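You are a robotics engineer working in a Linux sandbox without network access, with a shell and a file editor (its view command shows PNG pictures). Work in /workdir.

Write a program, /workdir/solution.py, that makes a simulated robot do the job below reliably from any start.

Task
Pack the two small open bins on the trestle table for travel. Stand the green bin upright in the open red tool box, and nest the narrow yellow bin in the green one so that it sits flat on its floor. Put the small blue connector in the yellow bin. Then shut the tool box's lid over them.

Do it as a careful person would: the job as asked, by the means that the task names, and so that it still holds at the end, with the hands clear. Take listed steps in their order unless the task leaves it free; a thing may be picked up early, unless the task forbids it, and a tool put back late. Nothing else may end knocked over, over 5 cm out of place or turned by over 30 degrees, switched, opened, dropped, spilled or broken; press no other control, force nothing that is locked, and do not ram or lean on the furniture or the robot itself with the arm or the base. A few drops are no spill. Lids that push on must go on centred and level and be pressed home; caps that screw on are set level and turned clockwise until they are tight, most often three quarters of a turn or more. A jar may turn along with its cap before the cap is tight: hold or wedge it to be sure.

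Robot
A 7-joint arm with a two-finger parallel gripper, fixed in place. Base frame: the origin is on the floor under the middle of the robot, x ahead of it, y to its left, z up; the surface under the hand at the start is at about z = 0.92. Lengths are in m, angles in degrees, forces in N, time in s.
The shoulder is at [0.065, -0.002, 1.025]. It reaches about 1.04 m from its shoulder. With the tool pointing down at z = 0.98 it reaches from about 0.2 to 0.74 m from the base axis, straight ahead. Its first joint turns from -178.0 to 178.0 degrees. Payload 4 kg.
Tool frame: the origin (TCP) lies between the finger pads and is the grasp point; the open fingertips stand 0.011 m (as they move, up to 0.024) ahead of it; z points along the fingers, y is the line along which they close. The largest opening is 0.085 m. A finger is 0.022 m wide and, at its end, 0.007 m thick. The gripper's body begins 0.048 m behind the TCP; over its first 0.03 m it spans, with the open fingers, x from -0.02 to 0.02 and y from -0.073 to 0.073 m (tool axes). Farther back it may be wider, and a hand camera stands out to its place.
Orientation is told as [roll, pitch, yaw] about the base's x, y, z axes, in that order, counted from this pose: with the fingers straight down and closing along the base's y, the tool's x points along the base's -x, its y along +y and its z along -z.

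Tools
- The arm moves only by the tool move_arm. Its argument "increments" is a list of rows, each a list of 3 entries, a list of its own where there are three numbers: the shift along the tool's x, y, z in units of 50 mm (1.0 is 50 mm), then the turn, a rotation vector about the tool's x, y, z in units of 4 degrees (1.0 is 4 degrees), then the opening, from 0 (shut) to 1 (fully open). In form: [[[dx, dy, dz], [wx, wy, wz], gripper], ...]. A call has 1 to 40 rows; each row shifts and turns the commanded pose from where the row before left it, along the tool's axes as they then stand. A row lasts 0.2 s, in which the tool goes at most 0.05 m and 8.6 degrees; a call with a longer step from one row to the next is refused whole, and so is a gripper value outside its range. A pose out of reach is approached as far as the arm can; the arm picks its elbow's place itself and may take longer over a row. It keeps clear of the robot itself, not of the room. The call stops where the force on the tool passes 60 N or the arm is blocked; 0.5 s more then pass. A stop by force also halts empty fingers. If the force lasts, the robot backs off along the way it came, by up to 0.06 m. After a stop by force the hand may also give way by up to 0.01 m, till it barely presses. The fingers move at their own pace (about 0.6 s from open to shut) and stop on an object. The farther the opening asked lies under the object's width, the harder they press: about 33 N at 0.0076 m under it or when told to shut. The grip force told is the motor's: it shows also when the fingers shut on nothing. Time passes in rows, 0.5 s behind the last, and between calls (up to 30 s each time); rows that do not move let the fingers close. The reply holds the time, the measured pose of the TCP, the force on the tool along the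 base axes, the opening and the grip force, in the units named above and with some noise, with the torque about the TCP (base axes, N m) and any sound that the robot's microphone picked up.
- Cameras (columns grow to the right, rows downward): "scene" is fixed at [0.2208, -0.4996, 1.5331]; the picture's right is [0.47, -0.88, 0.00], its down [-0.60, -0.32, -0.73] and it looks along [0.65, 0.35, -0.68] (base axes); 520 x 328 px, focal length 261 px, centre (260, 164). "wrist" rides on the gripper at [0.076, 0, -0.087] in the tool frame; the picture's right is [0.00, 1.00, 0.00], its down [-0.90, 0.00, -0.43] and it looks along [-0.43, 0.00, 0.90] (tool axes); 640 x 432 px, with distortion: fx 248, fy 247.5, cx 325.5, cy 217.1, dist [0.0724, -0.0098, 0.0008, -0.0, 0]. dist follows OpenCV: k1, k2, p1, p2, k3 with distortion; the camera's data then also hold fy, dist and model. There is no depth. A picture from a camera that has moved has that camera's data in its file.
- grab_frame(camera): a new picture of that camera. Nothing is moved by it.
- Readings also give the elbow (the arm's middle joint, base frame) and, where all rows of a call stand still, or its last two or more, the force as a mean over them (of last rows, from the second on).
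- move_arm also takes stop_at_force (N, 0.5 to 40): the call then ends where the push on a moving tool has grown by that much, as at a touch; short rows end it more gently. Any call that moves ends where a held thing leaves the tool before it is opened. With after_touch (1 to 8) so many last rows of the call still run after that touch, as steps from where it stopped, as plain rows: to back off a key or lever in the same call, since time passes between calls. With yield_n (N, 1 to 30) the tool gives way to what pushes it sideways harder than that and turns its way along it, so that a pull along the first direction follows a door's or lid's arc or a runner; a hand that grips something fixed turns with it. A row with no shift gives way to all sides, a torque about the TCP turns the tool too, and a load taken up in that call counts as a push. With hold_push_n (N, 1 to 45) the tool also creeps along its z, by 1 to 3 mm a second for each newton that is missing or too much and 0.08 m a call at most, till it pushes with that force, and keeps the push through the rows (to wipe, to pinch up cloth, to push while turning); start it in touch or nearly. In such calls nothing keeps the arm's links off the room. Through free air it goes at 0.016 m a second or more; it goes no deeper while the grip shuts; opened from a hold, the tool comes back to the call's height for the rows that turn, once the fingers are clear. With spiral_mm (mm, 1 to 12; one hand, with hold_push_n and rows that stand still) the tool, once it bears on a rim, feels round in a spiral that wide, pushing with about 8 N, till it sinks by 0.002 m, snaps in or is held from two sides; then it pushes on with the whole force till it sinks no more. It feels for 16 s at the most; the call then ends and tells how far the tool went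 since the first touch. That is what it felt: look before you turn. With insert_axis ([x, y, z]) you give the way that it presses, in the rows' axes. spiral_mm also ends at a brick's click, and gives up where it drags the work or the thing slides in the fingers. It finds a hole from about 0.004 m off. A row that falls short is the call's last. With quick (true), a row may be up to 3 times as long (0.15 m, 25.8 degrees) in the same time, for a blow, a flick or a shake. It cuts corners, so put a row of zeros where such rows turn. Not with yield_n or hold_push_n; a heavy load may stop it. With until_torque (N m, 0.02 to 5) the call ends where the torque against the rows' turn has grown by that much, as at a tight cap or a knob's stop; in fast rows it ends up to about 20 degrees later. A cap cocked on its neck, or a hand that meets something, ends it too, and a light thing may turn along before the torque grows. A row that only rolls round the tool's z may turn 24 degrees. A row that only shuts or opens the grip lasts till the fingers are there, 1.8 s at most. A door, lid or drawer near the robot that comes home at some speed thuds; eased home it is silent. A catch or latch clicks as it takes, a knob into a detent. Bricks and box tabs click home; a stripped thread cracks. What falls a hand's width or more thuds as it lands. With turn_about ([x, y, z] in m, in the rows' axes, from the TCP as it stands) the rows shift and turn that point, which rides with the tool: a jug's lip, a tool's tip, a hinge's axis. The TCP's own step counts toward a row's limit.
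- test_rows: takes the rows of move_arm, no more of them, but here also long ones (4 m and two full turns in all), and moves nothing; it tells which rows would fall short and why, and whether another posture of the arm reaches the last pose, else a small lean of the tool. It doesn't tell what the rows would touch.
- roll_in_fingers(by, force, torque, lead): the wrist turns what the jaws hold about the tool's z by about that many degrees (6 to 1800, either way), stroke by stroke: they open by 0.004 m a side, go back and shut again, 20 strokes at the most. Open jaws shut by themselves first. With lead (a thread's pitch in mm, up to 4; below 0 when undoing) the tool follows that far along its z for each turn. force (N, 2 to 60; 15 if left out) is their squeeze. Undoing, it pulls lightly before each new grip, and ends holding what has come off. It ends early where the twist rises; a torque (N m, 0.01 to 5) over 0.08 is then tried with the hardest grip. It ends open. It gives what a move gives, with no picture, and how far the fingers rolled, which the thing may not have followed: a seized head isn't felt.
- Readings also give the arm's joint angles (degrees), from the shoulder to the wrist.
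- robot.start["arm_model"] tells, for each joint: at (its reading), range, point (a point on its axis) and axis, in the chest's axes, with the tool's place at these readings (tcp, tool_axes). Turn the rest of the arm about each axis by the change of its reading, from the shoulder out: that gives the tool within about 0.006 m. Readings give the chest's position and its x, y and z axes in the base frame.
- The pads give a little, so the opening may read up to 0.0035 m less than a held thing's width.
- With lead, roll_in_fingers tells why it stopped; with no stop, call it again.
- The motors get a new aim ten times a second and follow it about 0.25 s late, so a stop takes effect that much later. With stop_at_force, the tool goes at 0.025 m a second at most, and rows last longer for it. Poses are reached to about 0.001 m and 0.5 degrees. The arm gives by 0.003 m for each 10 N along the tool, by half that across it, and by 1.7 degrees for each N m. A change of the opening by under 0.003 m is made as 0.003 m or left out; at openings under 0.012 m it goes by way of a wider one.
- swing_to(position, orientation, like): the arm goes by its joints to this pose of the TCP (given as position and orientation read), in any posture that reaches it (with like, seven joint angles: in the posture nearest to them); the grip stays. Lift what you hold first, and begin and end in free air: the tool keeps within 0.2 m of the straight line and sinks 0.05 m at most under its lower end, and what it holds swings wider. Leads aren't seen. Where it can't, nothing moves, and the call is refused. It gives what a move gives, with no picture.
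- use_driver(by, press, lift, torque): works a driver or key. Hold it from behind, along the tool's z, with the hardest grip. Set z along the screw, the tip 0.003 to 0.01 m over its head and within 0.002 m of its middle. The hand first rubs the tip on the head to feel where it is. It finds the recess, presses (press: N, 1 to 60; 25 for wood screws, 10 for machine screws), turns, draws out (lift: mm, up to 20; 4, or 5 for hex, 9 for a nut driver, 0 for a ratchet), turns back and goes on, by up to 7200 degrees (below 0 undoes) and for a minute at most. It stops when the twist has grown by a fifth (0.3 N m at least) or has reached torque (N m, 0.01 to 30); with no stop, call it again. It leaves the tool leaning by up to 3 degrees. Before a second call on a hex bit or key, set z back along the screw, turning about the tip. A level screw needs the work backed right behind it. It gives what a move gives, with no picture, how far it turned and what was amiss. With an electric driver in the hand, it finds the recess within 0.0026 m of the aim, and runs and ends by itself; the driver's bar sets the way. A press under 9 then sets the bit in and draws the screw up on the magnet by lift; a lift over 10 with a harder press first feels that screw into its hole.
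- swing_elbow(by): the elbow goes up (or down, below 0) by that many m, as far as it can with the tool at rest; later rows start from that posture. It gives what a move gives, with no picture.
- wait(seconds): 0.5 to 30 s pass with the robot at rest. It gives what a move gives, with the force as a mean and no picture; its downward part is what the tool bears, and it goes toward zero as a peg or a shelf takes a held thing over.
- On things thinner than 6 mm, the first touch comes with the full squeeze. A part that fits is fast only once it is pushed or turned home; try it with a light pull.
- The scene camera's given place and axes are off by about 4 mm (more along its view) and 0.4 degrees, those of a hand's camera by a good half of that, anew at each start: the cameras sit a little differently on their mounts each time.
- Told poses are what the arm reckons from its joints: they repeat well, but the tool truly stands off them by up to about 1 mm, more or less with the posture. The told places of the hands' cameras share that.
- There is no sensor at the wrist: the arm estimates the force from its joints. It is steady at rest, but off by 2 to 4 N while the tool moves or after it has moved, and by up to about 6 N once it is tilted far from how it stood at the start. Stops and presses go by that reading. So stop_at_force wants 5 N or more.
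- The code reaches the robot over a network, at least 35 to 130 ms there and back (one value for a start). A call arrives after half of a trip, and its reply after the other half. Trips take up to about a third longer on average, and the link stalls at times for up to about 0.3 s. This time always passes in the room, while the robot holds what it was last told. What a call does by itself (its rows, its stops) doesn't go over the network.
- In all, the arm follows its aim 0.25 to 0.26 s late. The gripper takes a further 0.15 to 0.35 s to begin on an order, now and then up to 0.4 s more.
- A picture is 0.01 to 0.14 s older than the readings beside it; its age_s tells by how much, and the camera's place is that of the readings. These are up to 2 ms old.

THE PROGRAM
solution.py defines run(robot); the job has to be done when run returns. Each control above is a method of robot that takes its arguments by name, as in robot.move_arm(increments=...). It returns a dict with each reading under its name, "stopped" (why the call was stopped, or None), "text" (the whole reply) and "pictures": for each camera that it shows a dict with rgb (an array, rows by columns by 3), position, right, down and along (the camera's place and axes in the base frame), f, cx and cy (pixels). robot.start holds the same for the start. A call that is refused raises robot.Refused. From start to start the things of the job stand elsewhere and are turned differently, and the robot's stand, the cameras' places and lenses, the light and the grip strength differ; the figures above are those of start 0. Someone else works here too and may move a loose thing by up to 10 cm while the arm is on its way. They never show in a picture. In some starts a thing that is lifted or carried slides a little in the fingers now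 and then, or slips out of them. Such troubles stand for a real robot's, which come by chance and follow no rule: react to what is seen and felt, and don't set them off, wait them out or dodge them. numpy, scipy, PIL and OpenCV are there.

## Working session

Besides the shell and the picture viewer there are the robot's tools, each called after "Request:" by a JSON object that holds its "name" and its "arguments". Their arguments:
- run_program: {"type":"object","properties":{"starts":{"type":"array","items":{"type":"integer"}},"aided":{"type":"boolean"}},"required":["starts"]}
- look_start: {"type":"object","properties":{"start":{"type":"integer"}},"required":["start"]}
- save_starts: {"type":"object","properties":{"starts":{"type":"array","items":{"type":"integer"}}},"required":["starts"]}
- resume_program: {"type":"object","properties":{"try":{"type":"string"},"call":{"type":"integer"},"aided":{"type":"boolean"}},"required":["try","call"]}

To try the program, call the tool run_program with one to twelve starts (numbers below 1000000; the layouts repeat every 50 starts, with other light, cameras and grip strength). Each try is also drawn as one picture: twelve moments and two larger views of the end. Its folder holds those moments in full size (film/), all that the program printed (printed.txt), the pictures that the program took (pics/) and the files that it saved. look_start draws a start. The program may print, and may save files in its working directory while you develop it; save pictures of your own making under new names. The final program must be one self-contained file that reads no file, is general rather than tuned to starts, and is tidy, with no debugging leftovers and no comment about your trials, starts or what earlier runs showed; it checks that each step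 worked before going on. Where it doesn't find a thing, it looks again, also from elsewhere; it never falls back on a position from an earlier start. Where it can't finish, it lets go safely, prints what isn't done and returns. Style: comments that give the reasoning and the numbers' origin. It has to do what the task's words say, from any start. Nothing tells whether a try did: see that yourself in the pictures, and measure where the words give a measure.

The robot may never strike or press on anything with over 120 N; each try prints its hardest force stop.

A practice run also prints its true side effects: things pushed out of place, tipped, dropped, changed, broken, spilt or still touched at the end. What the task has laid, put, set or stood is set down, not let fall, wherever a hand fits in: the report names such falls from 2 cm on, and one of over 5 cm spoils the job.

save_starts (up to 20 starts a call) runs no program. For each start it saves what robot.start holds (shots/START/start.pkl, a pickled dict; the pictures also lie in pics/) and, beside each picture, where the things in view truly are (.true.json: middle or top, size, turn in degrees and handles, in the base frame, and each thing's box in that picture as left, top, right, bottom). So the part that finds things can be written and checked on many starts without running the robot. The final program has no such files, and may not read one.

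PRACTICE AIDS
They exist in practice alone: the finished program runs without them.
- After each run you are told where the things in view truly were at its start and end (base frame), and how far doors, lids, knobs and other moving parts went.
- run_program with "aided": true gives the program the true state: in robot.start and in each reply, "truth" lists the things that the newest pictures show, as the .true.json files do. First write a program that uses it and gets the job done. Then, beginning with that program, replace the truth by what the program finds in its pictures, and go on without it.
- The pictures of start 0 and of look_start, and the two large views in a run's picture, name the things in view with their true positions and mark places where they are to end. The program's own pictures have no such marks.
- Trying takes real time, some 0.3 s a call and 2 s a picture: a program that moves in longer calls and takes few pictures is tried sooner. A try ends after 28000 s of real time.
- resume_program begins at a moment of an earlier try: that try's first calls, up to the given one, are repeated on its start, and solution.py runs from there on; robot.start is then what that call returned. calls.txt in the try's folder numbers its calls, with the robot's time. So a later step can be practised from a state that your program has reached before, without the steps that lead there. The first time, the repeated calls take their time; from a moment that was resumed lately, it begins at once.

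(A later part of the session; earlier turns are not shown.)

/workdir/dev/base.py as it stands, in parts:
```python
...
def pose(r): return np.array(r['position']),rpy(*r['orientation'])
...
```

View /workdir/dev/m1.png

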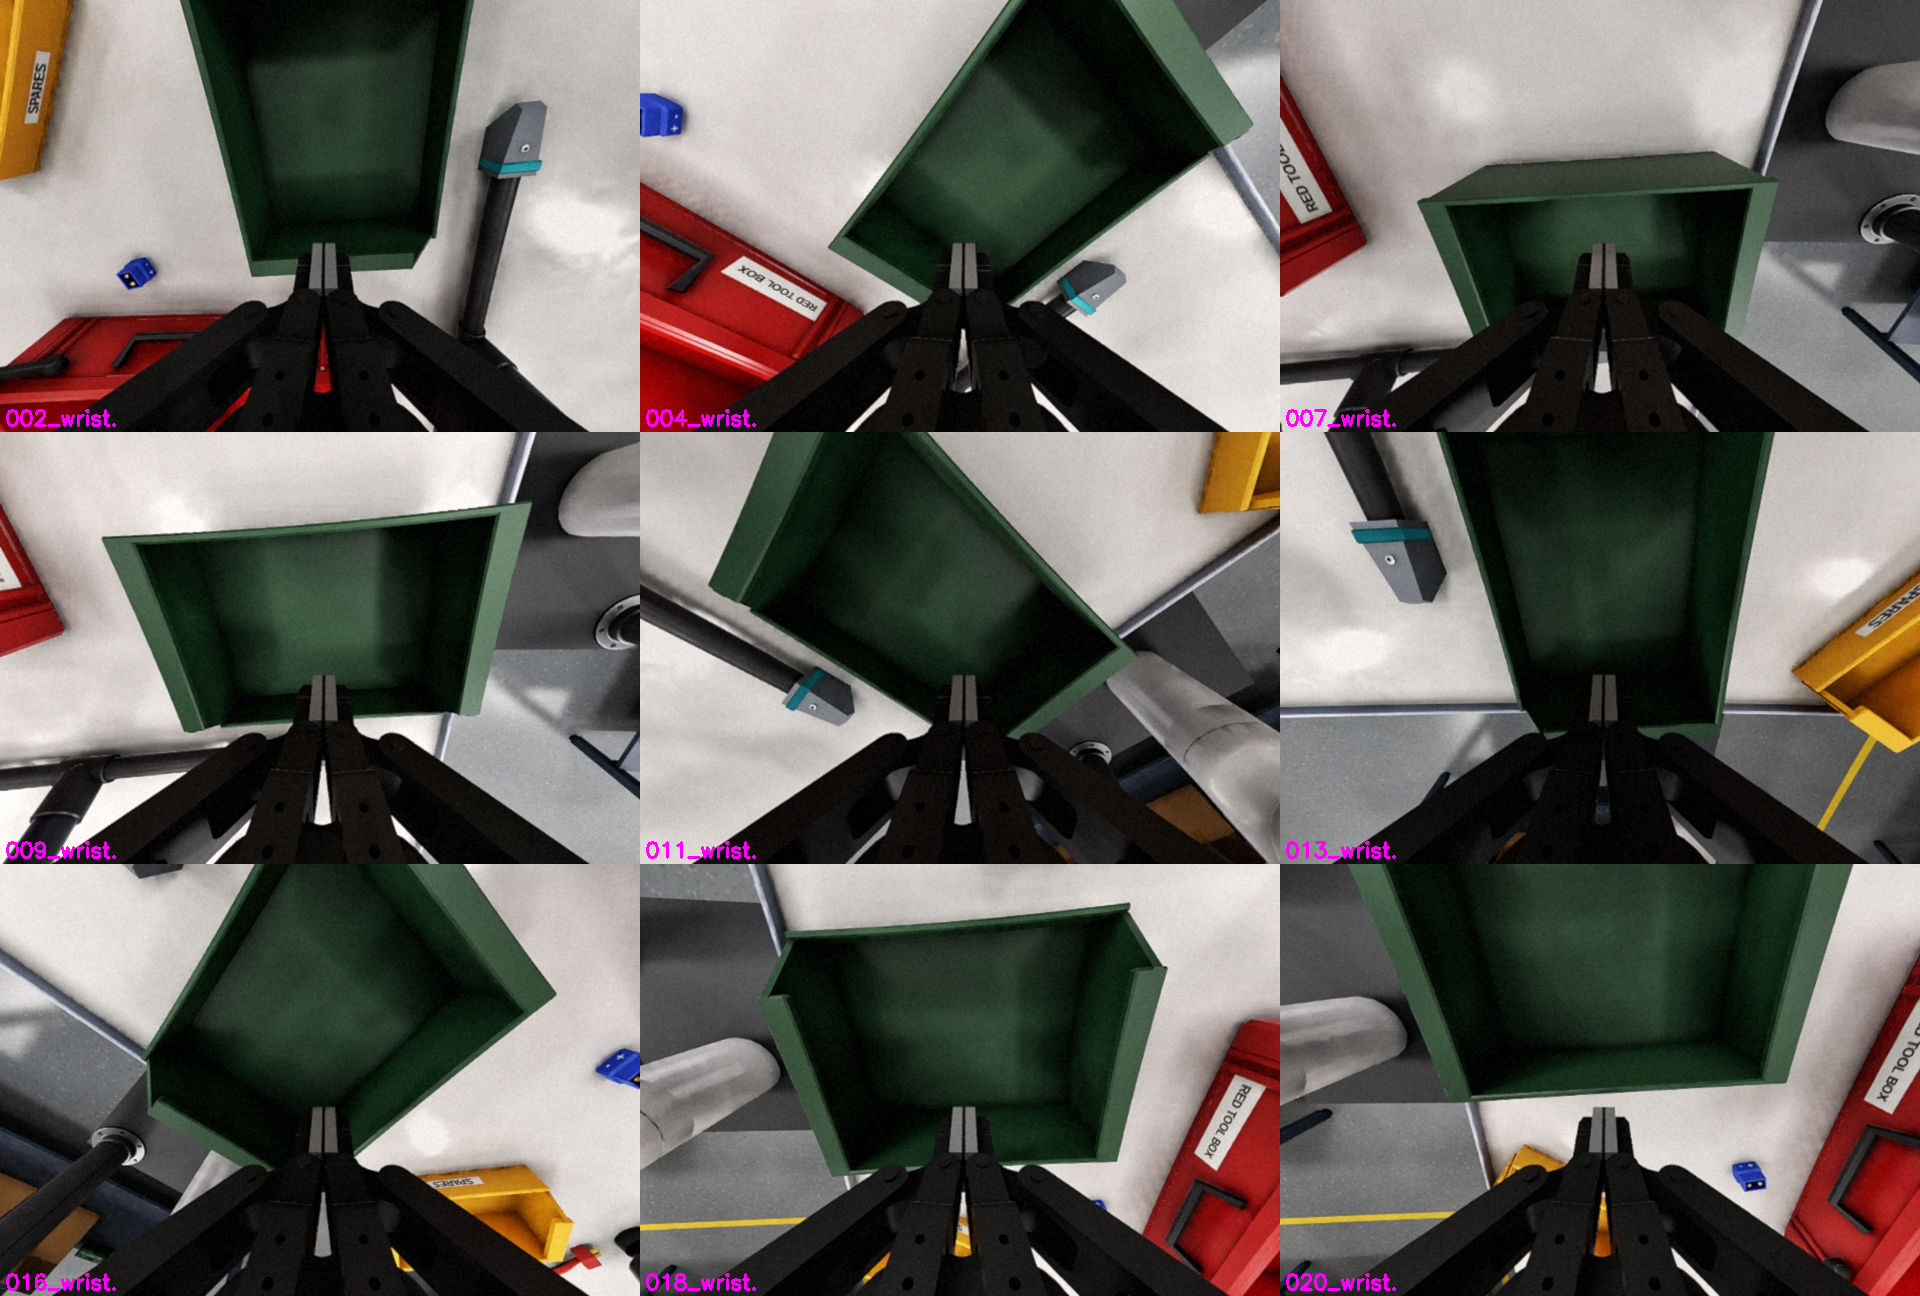

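View /workdir/dev/m2.png

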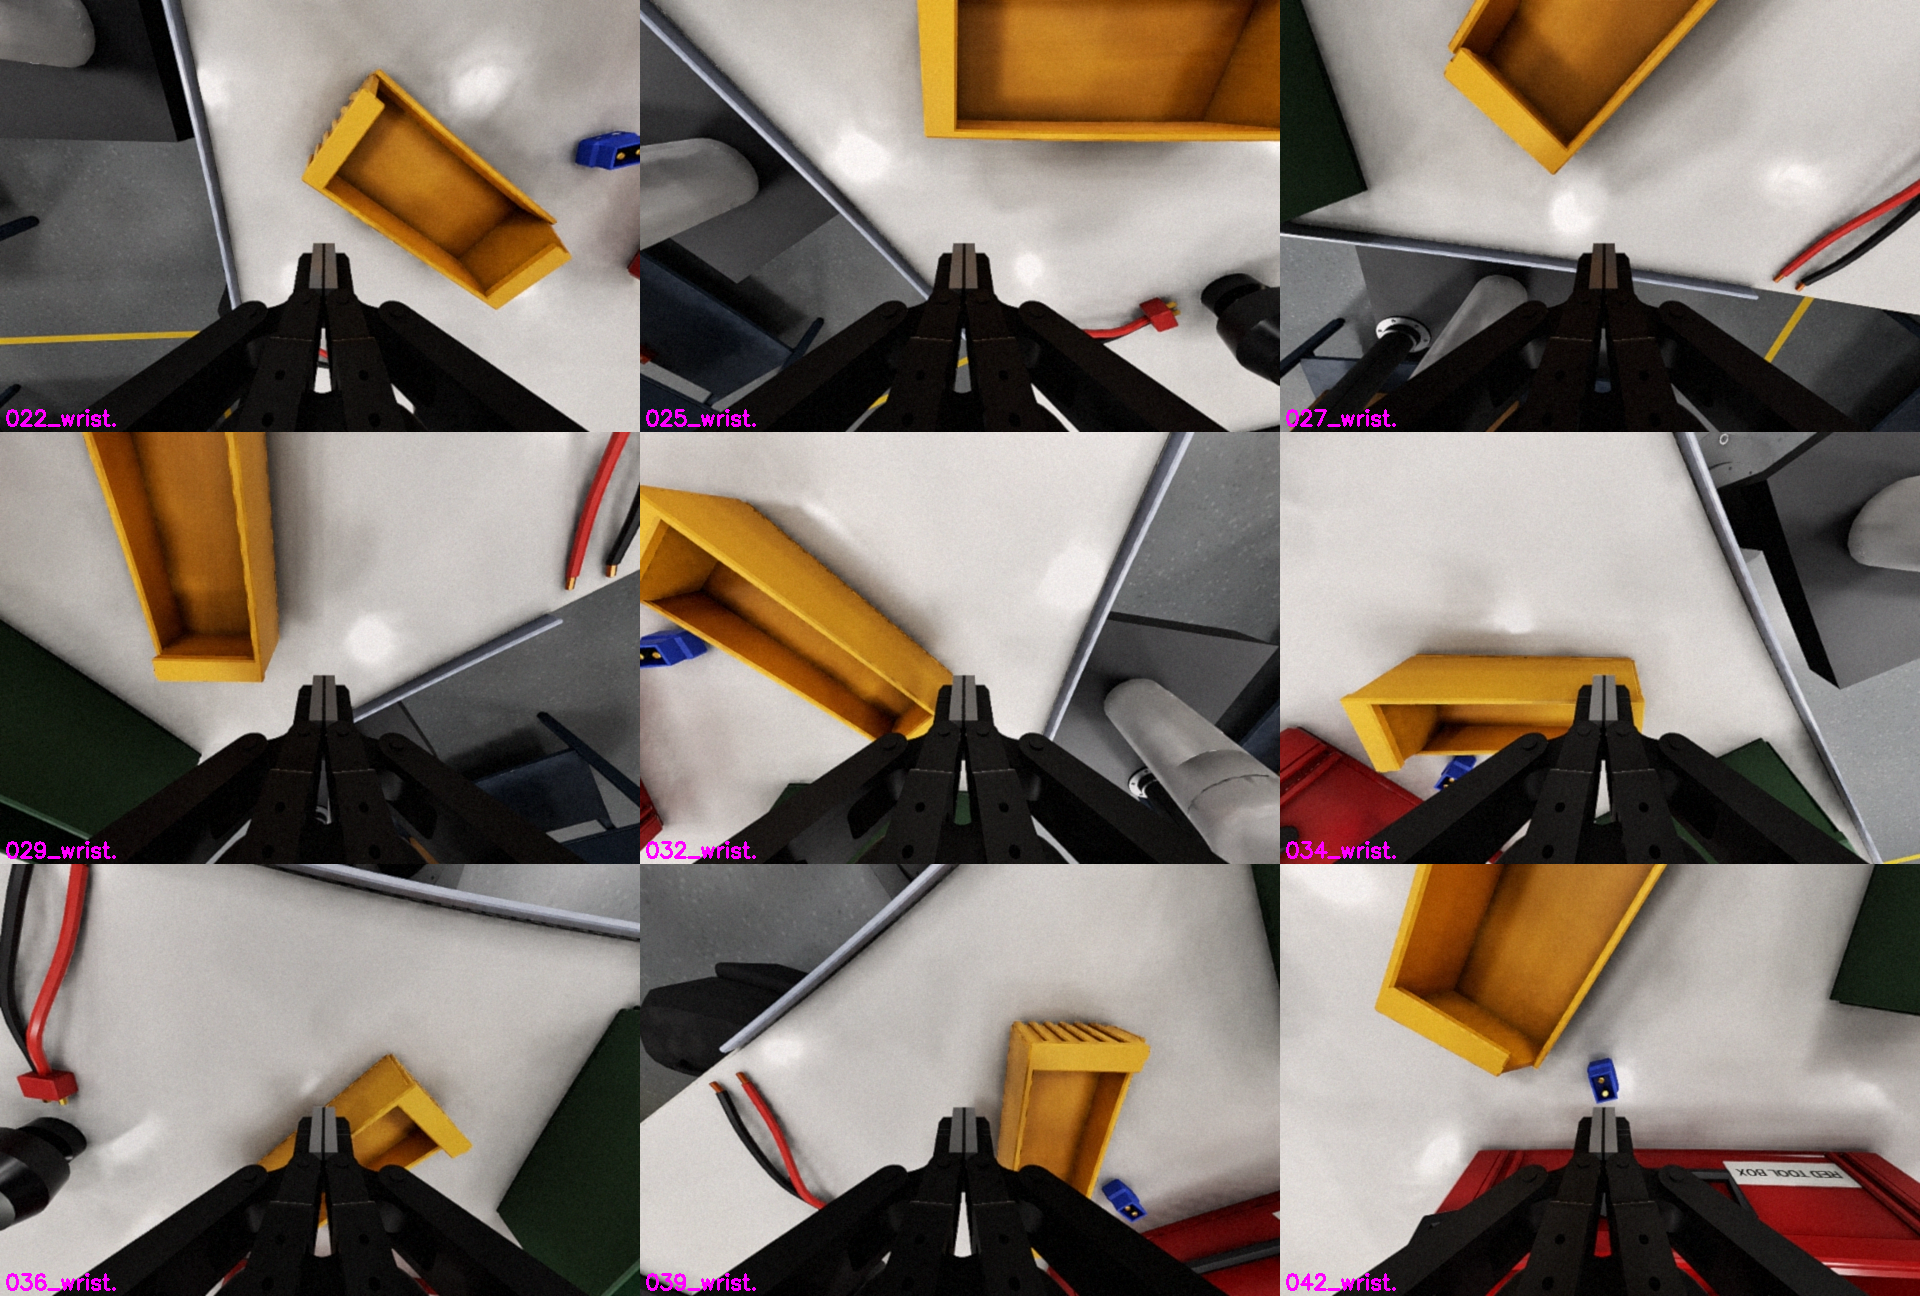

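View /workdir/dev/m3.png

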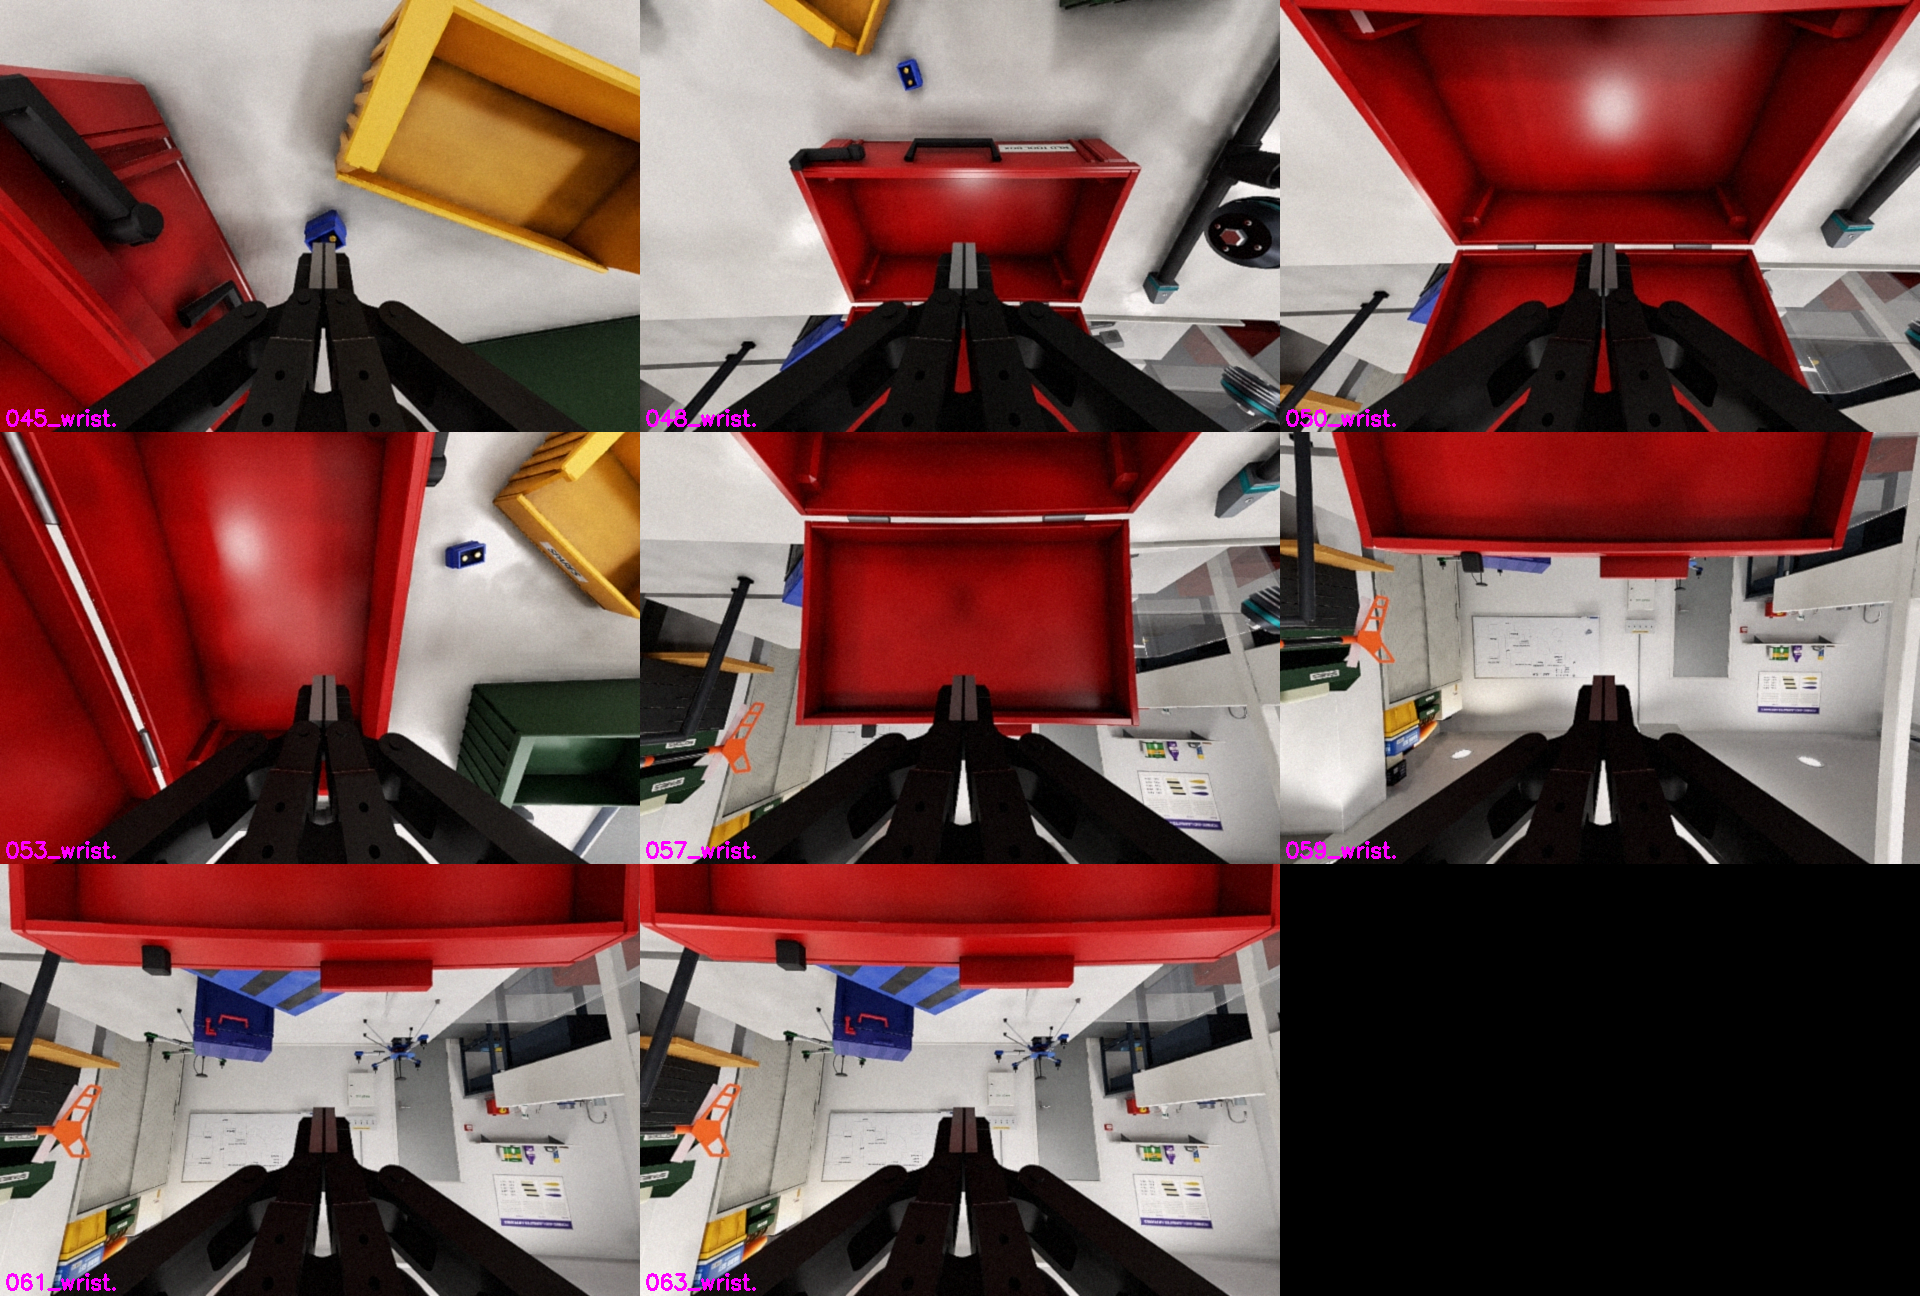

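```bash
cd /workdir; python3 -c "
import pickle
P=pickle.load(open('runs/004_start0/pics.pkl','rb'))
print(P[0].keys(),P[0]['text'])
for r in P:
    print([(t['centre'],t['yaw']) for t in r['truth'] if t['name']=='parts bin'], r['pictures']['wrist']['age_s'],r['pictures']['wrist']['position'])
"; cat runs/004_start0/pics/009_wrist.json
cat > dev/crop.py <<'E'
import cv2,sys,numpy as np
# crop.py out scale gamma file x0 y0 x1 y1 ...
out=sys.argv[1]; s=float(sys.argv[2]); gam=float(sys.argv[3]); a=sys.argv[4:]
ims=[]
for k in range(0,len(a),5):
    im=cv2.imread(a[k]); x0,y0,x1,y1=map(int,a[k+1:k+5])
    c=(255*(im[y0:y1,x0:x1]/255.)**gam).astype(np.uint8)
    c=cv2.resize(c,None,fx=s,fy=s,interpolation=cv2.INTER_CUBIC)
    st=10 if s>=5 else 20
    for x in range((x0//st+1)*st,x1,st):
        X=int((x-x0+.5)*s); cv2.line(c,(X,0),(X,8),(255,255,0),1); cv2.putText(c,str(x),(X-12,20),0,0.4,(255,255,0),1)
    for y in range((y0//st+1)*st,y1,st):
        Y=int((y-y0+.5)*s); cv2.line(c,(0,Y),(8,Y),(255,255,0),1); cv2.putText(c,str(y),(10,Y+4),0,0.4,(255,255,0),1)
    ims.append(c)
W=max(i.shape[1] for i in ims)
cv2.imwrite(out,np.vstack([np.pad(i,((0,4),(0,W-i.shape[1]),(0,0))) for i in ims]))
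E
P=runs/004_start0/pics; python3 dev/crop.py dev/c.png 3.5 0.55 $P/018_wrist.png 100 20 550 330 $P/011_wrist.png 50 0 500 200
```

```text
dict_keys(['stopped', 'text', 'taken', 'truth', 'pictures']) taken
[([0.41, 0.103, 0.96], -176.0), ([0.371, -0.148, 0.947], 146.0)] 0.102 [0.3953 0.0906 1.1463]
[([0.41, 0.103, 0.96], -176.0), ([0.371, -0.148, 0.947], 146.0)] 0.099 [0.3957 0.038  1.1267]
[([0.41, 0.103, 0.96], -176.0), ([0.371, -0.148, 0.947], 146.0)] 0.125 [ 0.4109 -0.0154  1.1263]
[([0.41, 0.103, 0.96], -176.0), ([0.371, -0.148, 0.947], 146.0)] 0.111 [0.4103 0.0358 1.1278]
[([0.41, 0.103, 0.96], -176.0), ([0.371, -0.148, 0.947], 146.0)] 0.104 [0.4329 0.0478 1.126 ]
[([0.41, 0.103, 0.96], -176.0), ([0.371, -0.148, 0.947], 146.0)] 0.107 [0.4463 0.1004 1.1262]
[([0.41, 0.103, 0.96], -176.0), ([0.371, -0.148, 0.947], 146.0)] 0.109 [0.4436 0.1242 1.1272]
[([0.41, 0.103, 0.96], -176.0), ([0.371, -0.148, 0.947], 146.0)] 0.116 [0.4104 0.1567 1.127 ]
[([0.41, 0.103, 0.96], -176.0), ([0.371, -0.148, 0.947], 146.0)] 0.102 [0.4096 0.0968 1.1269]
[([0.41, 0.103, 0.96], -176.0), ([0.459, -0.128, 0.947], 145.0)] 0.109 [ 0.3693 -0.0727  1.1065]
[([0.41, 0.103, 0.96], -176.0), ([0.459, -0.128, 0.947], 145.0)] 0.126 [ 0.3931 -0.1065  1.0869]
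[([0.41, 0.103, 0.96], -176.0), ([0.459, -0.128, 0.947], 145.0)] 0.099 [ 0.4045 -0.1255  1.0867]
[([0.41, 0.103, 0.96], -176.0), ([0.459, -0.128, 0.947], 145.0)] 0.116 [ 0.4135 -0.1764  1.0876]
[([0.41, 0.103, 0.96], -176.0), ([0.459, -0.128, 0.947], 145.0)] 0.108 [ 0.3833 -0.2079  1.086 ]
[([0.41, 0.103, 0.96], -176.0), ([0.459, -0.128, 0.947], 145.0)] 0.094 [ 0.3431 -0.1917  1.0874]
[([0.41, 0.103, 0.96], -176.0), ([0.459, -0.128, 0.947], 145.0)] 0.111 [ 0.3262 -0.1637  1.0866]
[([0.41, 0.103, 0.96], -176.0), ([0.459, -0.128, 0.947], 145.0)] 0.117 [ 0.3266 -0.116   1.0864]
[([0.41, 0.103, 0.96], -176.0), ([0.459, -0.128, 0.947], 145.0)] 0.102 [ 0.4894 -0.1054  1.0862]
[([0.41, 0.103, 0.96], -176.0), ([0.459, -0.128, 0.947], 145.0)] 0.116 [ 0.5402 -0.1783  1.0675]
[([0.41, 0.103, 0.96], -176.0), ([0.459, -0.128, 0.947], 145.0)] 0.109 [ 0.5314 -0.0489  1.2219]
[([0.41, 0.103, 0.96], -176.0), ([0.459, -0.128, 0.947], 145.0)] 0.117 [ 0.6191 -0.048   1.1766]
[([0.41, 0.103, 0.96], -176.0), ([0.459, -0.128, 0.947], 145.0)] 0.119 [ 0.681  -0.125   1.1662]
[([0.41, 0.103, 0.96], -176.0), ([0.459, -0.128, 0.947], 145.0)] 0.112 [ 0.6255 -0.0494  1.1971]
[([0.41, 0.103, 0.96], -176.0), ([0.459, -0.128, 0.947], 145.0)] 0.121 [ 0.6924 -0.0493  1.2592]
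[([0.41, 0.103, 0.96], -176.0), ([0.459, -0.128, 0.947], 145.0)] 0.106 [ 0.752  -0.0497  1.3067]
[([0.41, 0.103, 0.96], -176.0), ([0.459, -0.128, 0.947], 145.0)] 0.106 [ 0.7556 -0.0493  1.3068]
{"position": [0.4103, 0.0358, 1.1278], "right": [-1.0, 0.005, 0.0024], "down": [0.0056, 0.9066, 0.422], "along": [-0.0002, 0.422, -0.9066], "f": 248.0, "cx": 325.5, "cy": 217.1, "fy": 247.5, "dist": [0.0724, -0.0098, 0.0008, -0.0, 0], "model": "radial", "age_s": 0.111}
```

View /workdir/dev/c.png

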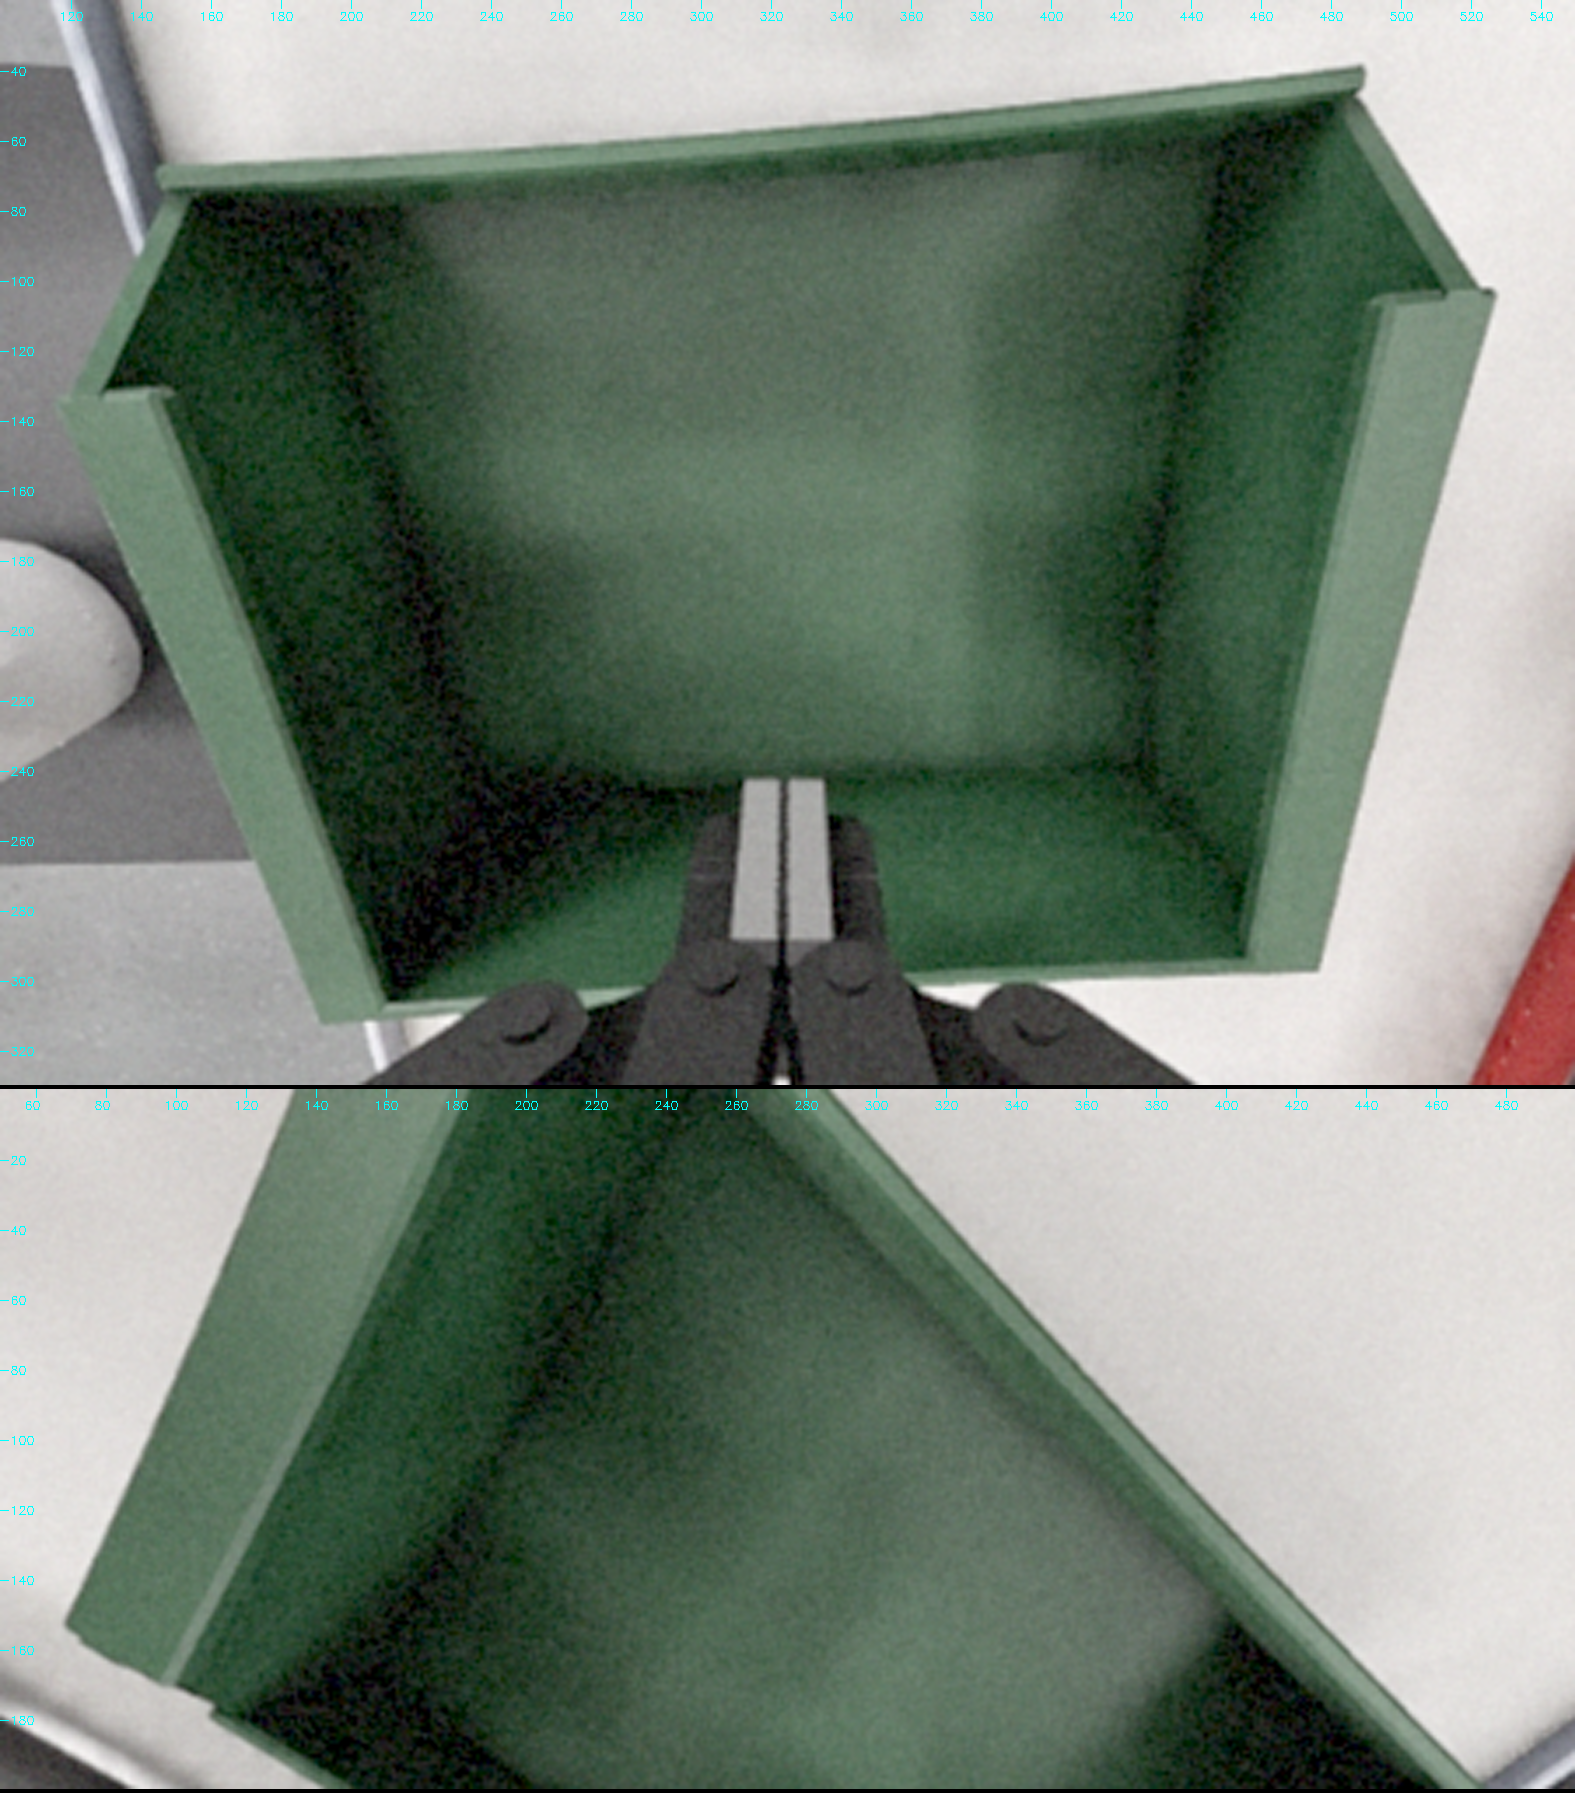

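```bash
cd /workdir; cat > dev/cam.py <<'E'
import numpy as np,cv2,json
def load(f):
    d=json.load(open(f.replace('.png','.json'))); d={k:(np.array(v) if isinstance(v,list) else v) for k,v in d.items()}
    d['rgb']=cv2.imread(f)[:,:,::-1].copy(); return d
def K(d): return np.array([[d['f'],0,d['cx']],[0,d.get('fy',d['f']),d['cy']],[0,0,1.]])
def ray(d,u,v):
    n=cv2.undistortPointsIter(np.array([[[u,v]]],float),K(d),np.array(d.get('dist',np.zeros(5)),float),None,None,(3,50,1e-9))[0,0]
    r=n[0]*d['right']+n[1]*d['down']+d['along']; return r/np.linalg.norm(r)
def onz(d,u,v,z):
    r=ray(d,u,v); return d['position']+r*(z-d['position'][2])/r[2]
def proj(d,P):
    Q=(np.atleast_2d(P)-d['position'])@np.array([d['right'],d['down'],d['along']]).T
    return cv2.projectPoints(Q,np.zeros(3),np.zeros(3),K(d),np.array(d.get('dist',np.zeros(5)),float))[0][:,0]
def tri(obs):
    A=np.zeros((3,3));b=np.zeros(3)
    for d,u,v in obs:
        r=ray(d,u,v);M=np.eye(3)-np.outer(r,r);A+=M;b+=M@d['position']
    p=np.linalg.solve(A,b); return p,[np.round(proj(d,p)[0]-[u,v],1) for d,u,v in obs]
def loc(p,c,yaw):
    a=np.radians(yaw);R=np.array([[np.cos(a),-np.sin(a),0],[np.sin(a),np.cos(a),0],[0,0,1]])
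    return np.round(1000*R.T@(p-np.array(c)),1)
E
cat > dev/t1.py <<'E'
from cam import *
P='/workdir/runs/004_start0/pics/'
d=load(P+'018_wrist.png')
f=lambda x,y:(100+x/3.5-.5,20+y/3.5-.5)
for n,(x,y) in dict(ledgeL_out_front=(60,402),ledgeL_in_front=(150,393),ledgeL_out_back=(322,1023),ledgeL_in_back=(378,1005),R_out_f=(1495,296),R_in_f=(1382,303),R_out_b=(1319,970),R_in_b=(1255,960),wallL_in=(103,393),wallR_in=(1447,292)).items():
    print(n,loc(onz(d,*f(x,y),1.0),[.41,.103,.92],-176))
for z in(.96,.964,.968,.972):
  for n,(x,y) in dict(fL=(160,168),fR=(1363,67),fL2=(160,188),fR2=(1360,88)).items():
    print(z,n,loc(onz(d,*f(x,y),z),[.41,.103,.92],-176))
E
cd dev; python3 t1.py; cd ..; P=runs/004_start0/pics; python3 dev/crop.py dev/c.png 4 0.7 $P/022_wrist.png 280 50 640 320 $P/039_wrist.png 330 140 530 370
```

```text
ledgeL_out_front [ 94.6 -42.5  80. ]
ledgeL_in_front [ 82.7 -43.2  80. ]
ledgeL_out_back [94.3 71.6 80. ]
ledgeL_in_back [82.9 68.2 80. ]
R_out_f [-93.9 -42.7  80. ]
R_in_f [-80.3 -43.2  80. ]
R_out_b [-94.   71.2  80. ]
R_in_b [-82.3  68.3  80. ]
wallL_in [ 88.7 -43.4  80. ]
wallR_in [-87.9 -43.8  80. ]
0.96 fL [ 94.8 -72.7  40. ]
0.96 fR [-93.2 -73.3  40. ]
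0.96 fL2 [ 95.9 -70.1  40. ]
0.96 fR2 [-93.4 -70.7  40. ]
0.964 fL [ 92.4 -72.3  44. ]
0.964 fR [-91.1 -72.8  44. ]
0.964 fL2 [ 93.5 -69.7  44. ]
0.964 fR2 [-91.3 -70.3  44. ]
0.968 fL [ 90.  -71.8  48. ]
0.968 fR [-88.9 -72.3  48. ]
0.968 fL2 [ 91.1 -69.3  48. ]
0.968 fR2 [-89.1 -69.9  48. ]
0.972 fL [ 87.7 -71.4  52. ]
0.972 fR [-86.8 -71.8  52. ]
0.972 fL2 [ 88.7 -68.9  52. ]
0.972 fR2 [-87.  -69.4  52. ]
```

View /workdir/dev/c.png

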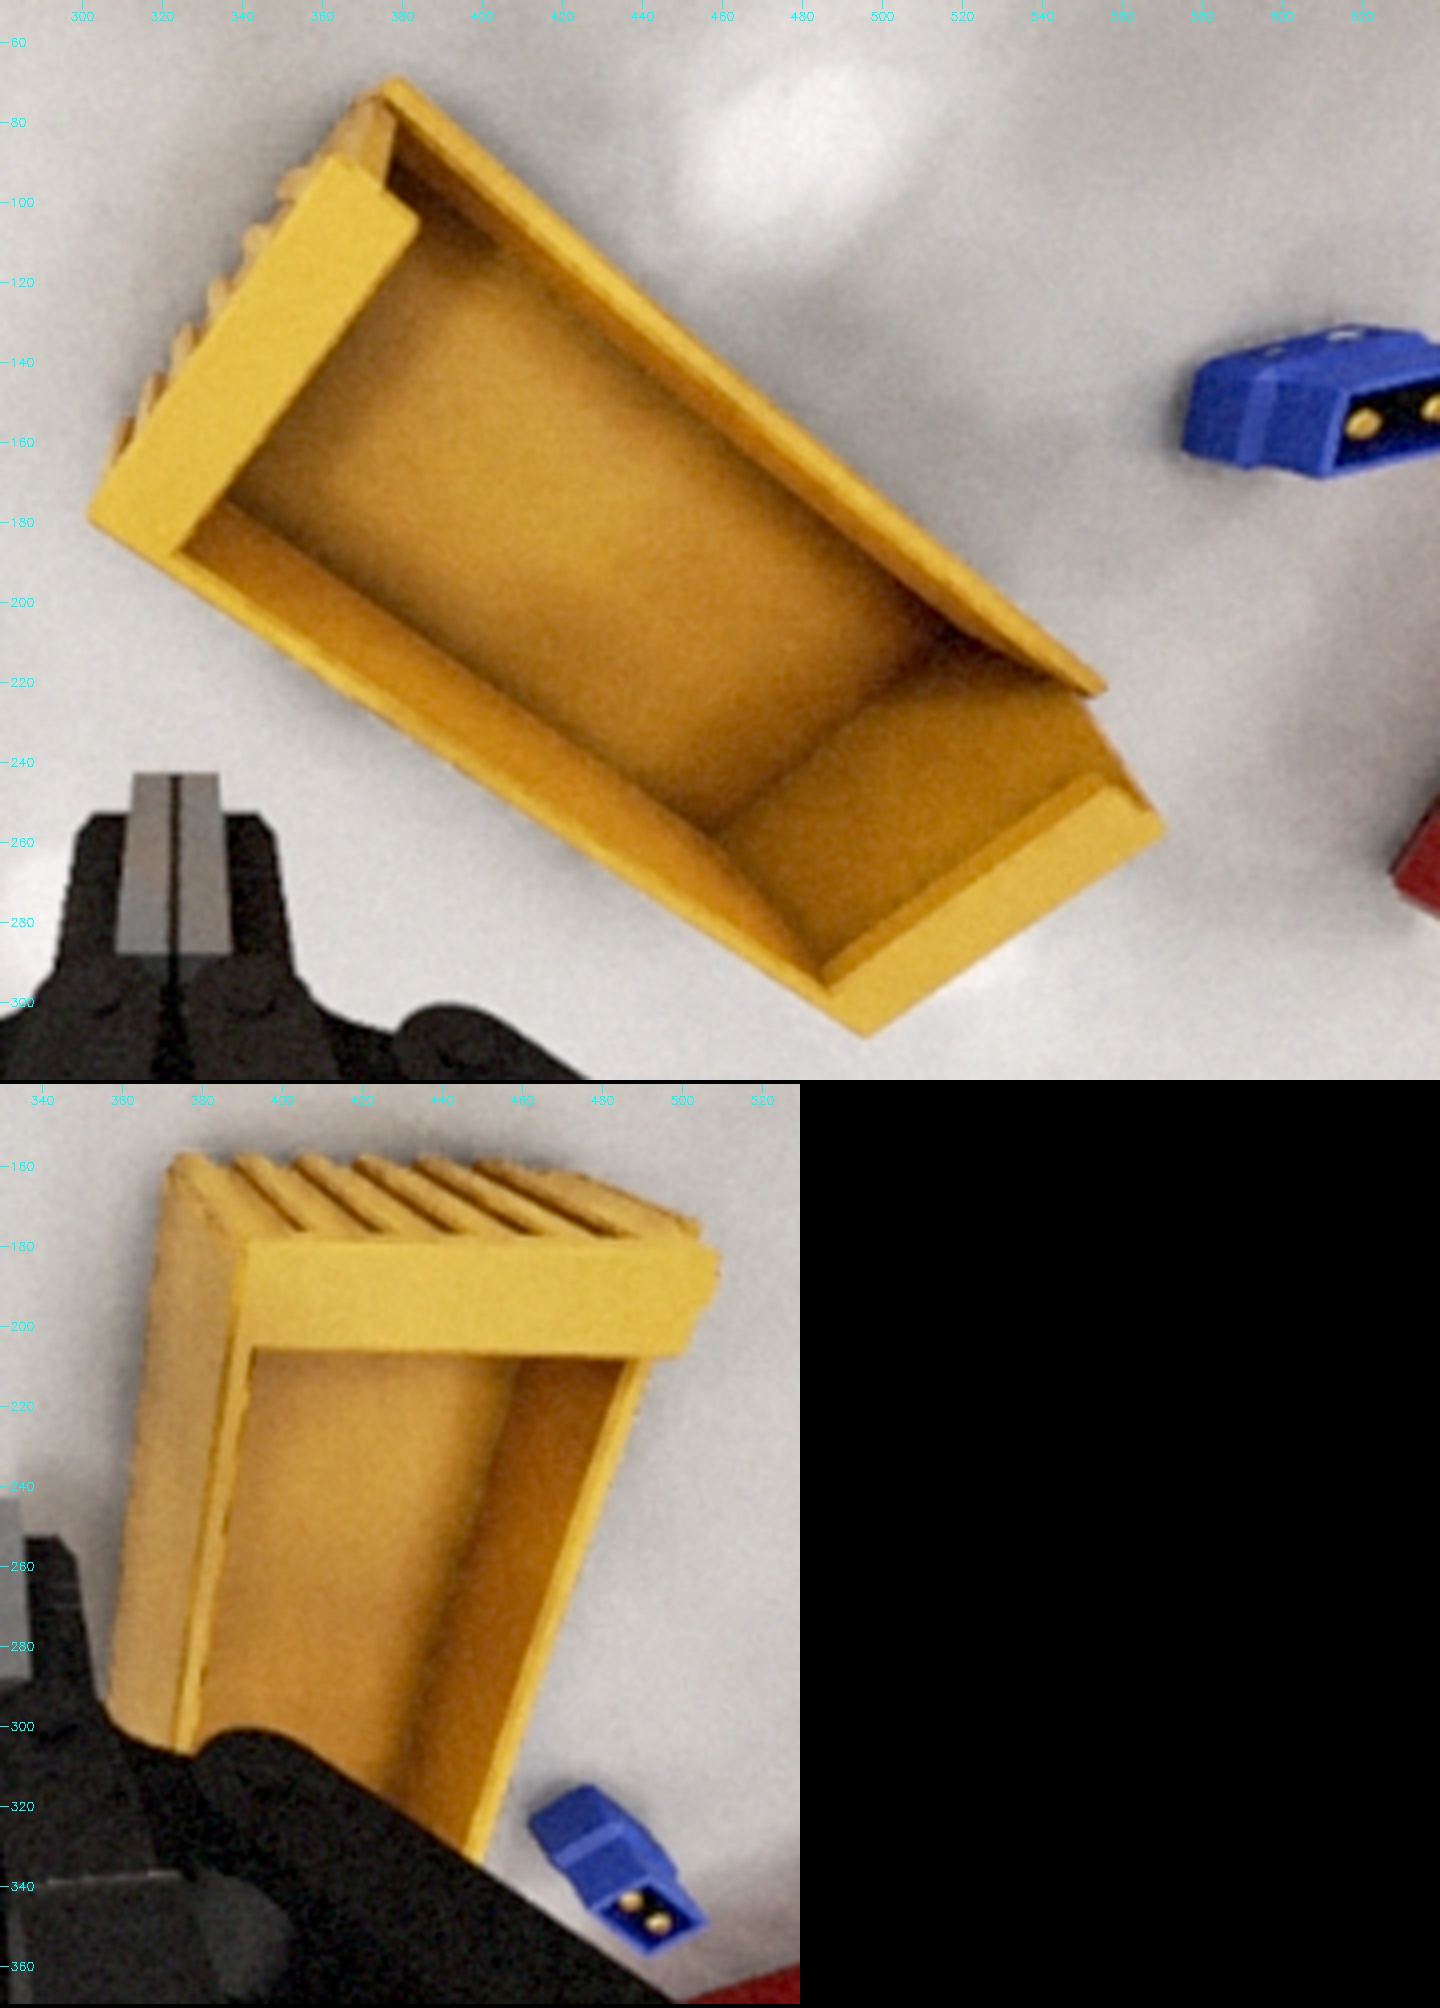

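```bash
cd /workdir; python3 - <<'E'
import pickle,numpy as np,sys
sys.path.insert(0,'dev')
from base import *
for i in range(0,30,2):
    s=pickle.load(open(f'shots/{i}/start.pkl','rb')); w=s['pictures']['wrist']; p,R=pose(s); c=s['pictures']['scene']
    print(i,np.round(R.T@(w['position']-p)*1000,1),np.round(R.T@w['along'],3),w['f'],w['fy'],w['cx'],w['cy'],w['dist'][:4],w['rgb'].shape,c['rgb'].shape,c['f'],c.get('dist'),s['grip_width'],s['joint angles'])
E
P=runs/004_start0/pics; python3 dev/crop.py dev/c.png 3.2 0.7 $P/048_wrist.png 130 120 520 320 $P/061_wrist.png 0 0 500 140 $P/059_wrist.png 60 40 560 160
```

```text
0 [ 75.4   1.  -86.5] [-0.431  0.     0.902] 248.0 247.5 325.5 217.1 [ 0.0724 -0.0098  0.0008 -0.    ] (432, 640, 3) (328, 520, 3) 261.2 None 0.0853 [65.8, 32.8, 117.9, 92.8, -29.3, 102.2, -130.4]
2 [ 75.3   1.2 -87. ] [-0.43  -0.     0.903] 248.0 247.5 325.5 217.1 [ 0.0724 -0.0098  0.0008 -0.    ] (432, 640, 3) (328, 520, 3) 195.6 None 0.0852 [-121.8, -40.8, -60.0, 90.0, -36.7, 109.0, -124.6]
4 [ 77.    0.  -86.9] [-0.43   0.001  0.903] 248.0 247.5 325.5 217.1 [ 0.0724 -0.0098  0.0008 -0.    ] (432, 640, 3) (328, 520, 3) 200.7 None 0.0851 [1.6, 17.5, 19.8, 70.9, -5.8, 92.6, -162.9]
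6 [ 75.   -0.3 -86.8] [-0.431 -0.002  0.902] 248.0 247.5 325.5 217.1 [ 0.0724 -0.0098  0.0008 -0.    ] (432, 640, 3) (328, 520, 3) 245.7 None 0.085 [65.9, 32.9, 117.9, 92.8, -29.4, 102.2, -130.4]
8 [ 75.4  -1.1 -86.8] [-0.43   0.     0.903] 248.0 247.5 325.5 217.1 [ 0.0724 -0.0098  0.0008 -0.    ] (432, 640, 3) (328, 520, 3) 206.3 None 0.0852 [70.9, 36.5, 120.6, 93.0, -31.8, 105.1, -133.8]
10 [ 74.9   0.  -86.7] [-0.43   0.001  0.903] 248.0 247.5 325.5 217.1 [ 0.0724 -0.0098  0.0008 -0.    ] (432, 640, 3) (328, 520, 3) 249.9 None 0.085 [5.5, 17.8, 24.2, 71.0, -7.2, 92.8, -162.5]
12 [ 76.3   0.  -86.8] [-0.431  0.001  0.902] 248.0 247.5 325.5 217.1 [ 0.0724 -0.0098  0.0008 -0.    ] (432, 640, 3) (328, 520, 3) 202.1 None 0.0852 [110.3, -35.6, 64.9, 92.8, 32.6, 102.0, 137.4]
14 [ 76.   1. -87.] [-0.43   0.002  0.903] 248.0 247.5 325.5 217.1 [ 0.0724 -0.0098  0.0008 -0.    ] (432, 640, 3) (328, 520, 3) 216.7 None 0.0851 [-9.9, 0.0, 0.5, 91.2, 0.0, 88.8, -169.7]
16 [ 76.6  -0.1 -86.9] [-0.43  -0.002  0.903] 248.0 247.5 325.5 217.1 [ 0.0724 -0.0098  0.0008 -0.    ] (432, 640, 3) (328, 520, 3) 231.9 None 0.0851 [3.3, 17.8, 24.8, 71.0, -7.4, 92.7, -159.9]
18 [ 76.6  -0.3 -86.8] [-0.43   0.     0.903] 248.0 247.5 325.5 217.1 [ 0.0724 -0.0098  0.0008 -0.    ] (432, 640, 3) (328, 520, 3) 181.7 None 0.085 [79.1, -7.3, 73.5, 92.9, 7.1, 89.0, 174.2]
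20 [ 76.1  -0.8 -87. ] [-0.431 -0.     0.902] 248.0 247.5 325.5 217.1 [ 0.0724 -0.0098  0.0008 -0.    ] (432, 640, 3) (328, 520, 3) 206.6 None 0.0852 [62.3, 31.5, 116.9, 92.8, -28.4, 101.3, -127.6]
22 [ 76.6  -0.1 -86.8] [-0.43  -0.     0.903] 248.0 247.5 325.5 217.1 [ 0.0724 -0.0098  0.0008 -0.    ] (432, 640, 3) (328, 520, 3) 195.7 None 0.0851 [-121.8, -29.1, -70.4, 89.8, -27.7, 99.6, -131.0]
24 [ 75.1   0.9 -86.9] [-0.429  0.     0.903] 248.0 247.5 325.5 217.1 [ 0.0724 -0.0098  0.0008 -0.    ] (432, 640, 3) (328, 520, 3) 219.8 None 0.0852 [-126.6, -36.3, -64.2, 89.9, -33.5, 105.0, -122.1]
26 [ 74.7   0.2 -86.7] [-0.431  0.001  0.902] 248.0 247.5 325.5 217.1 [ 0.0724 -0.0098  0.0008 -0.    ] (432, 640, 3) (328, 520, 3) 217.4 None 0.0851 [107.8, -37.7, 63.4, 92.7, 34.3, 103.7, 139.1]
28 [ 76.2   0.8 -87. ] [-0.429 -0.     0.903] 248.0 247.5 325.5 217.1 [ 0.0724 -0.0098  0.0008 -0.    ] (432, 640, 3) (328, 520, 3) 231.7 None 0.0851 [-126.5, -36.4, -64.1, 89.9, -33.6, 105.1, -122.2]
```

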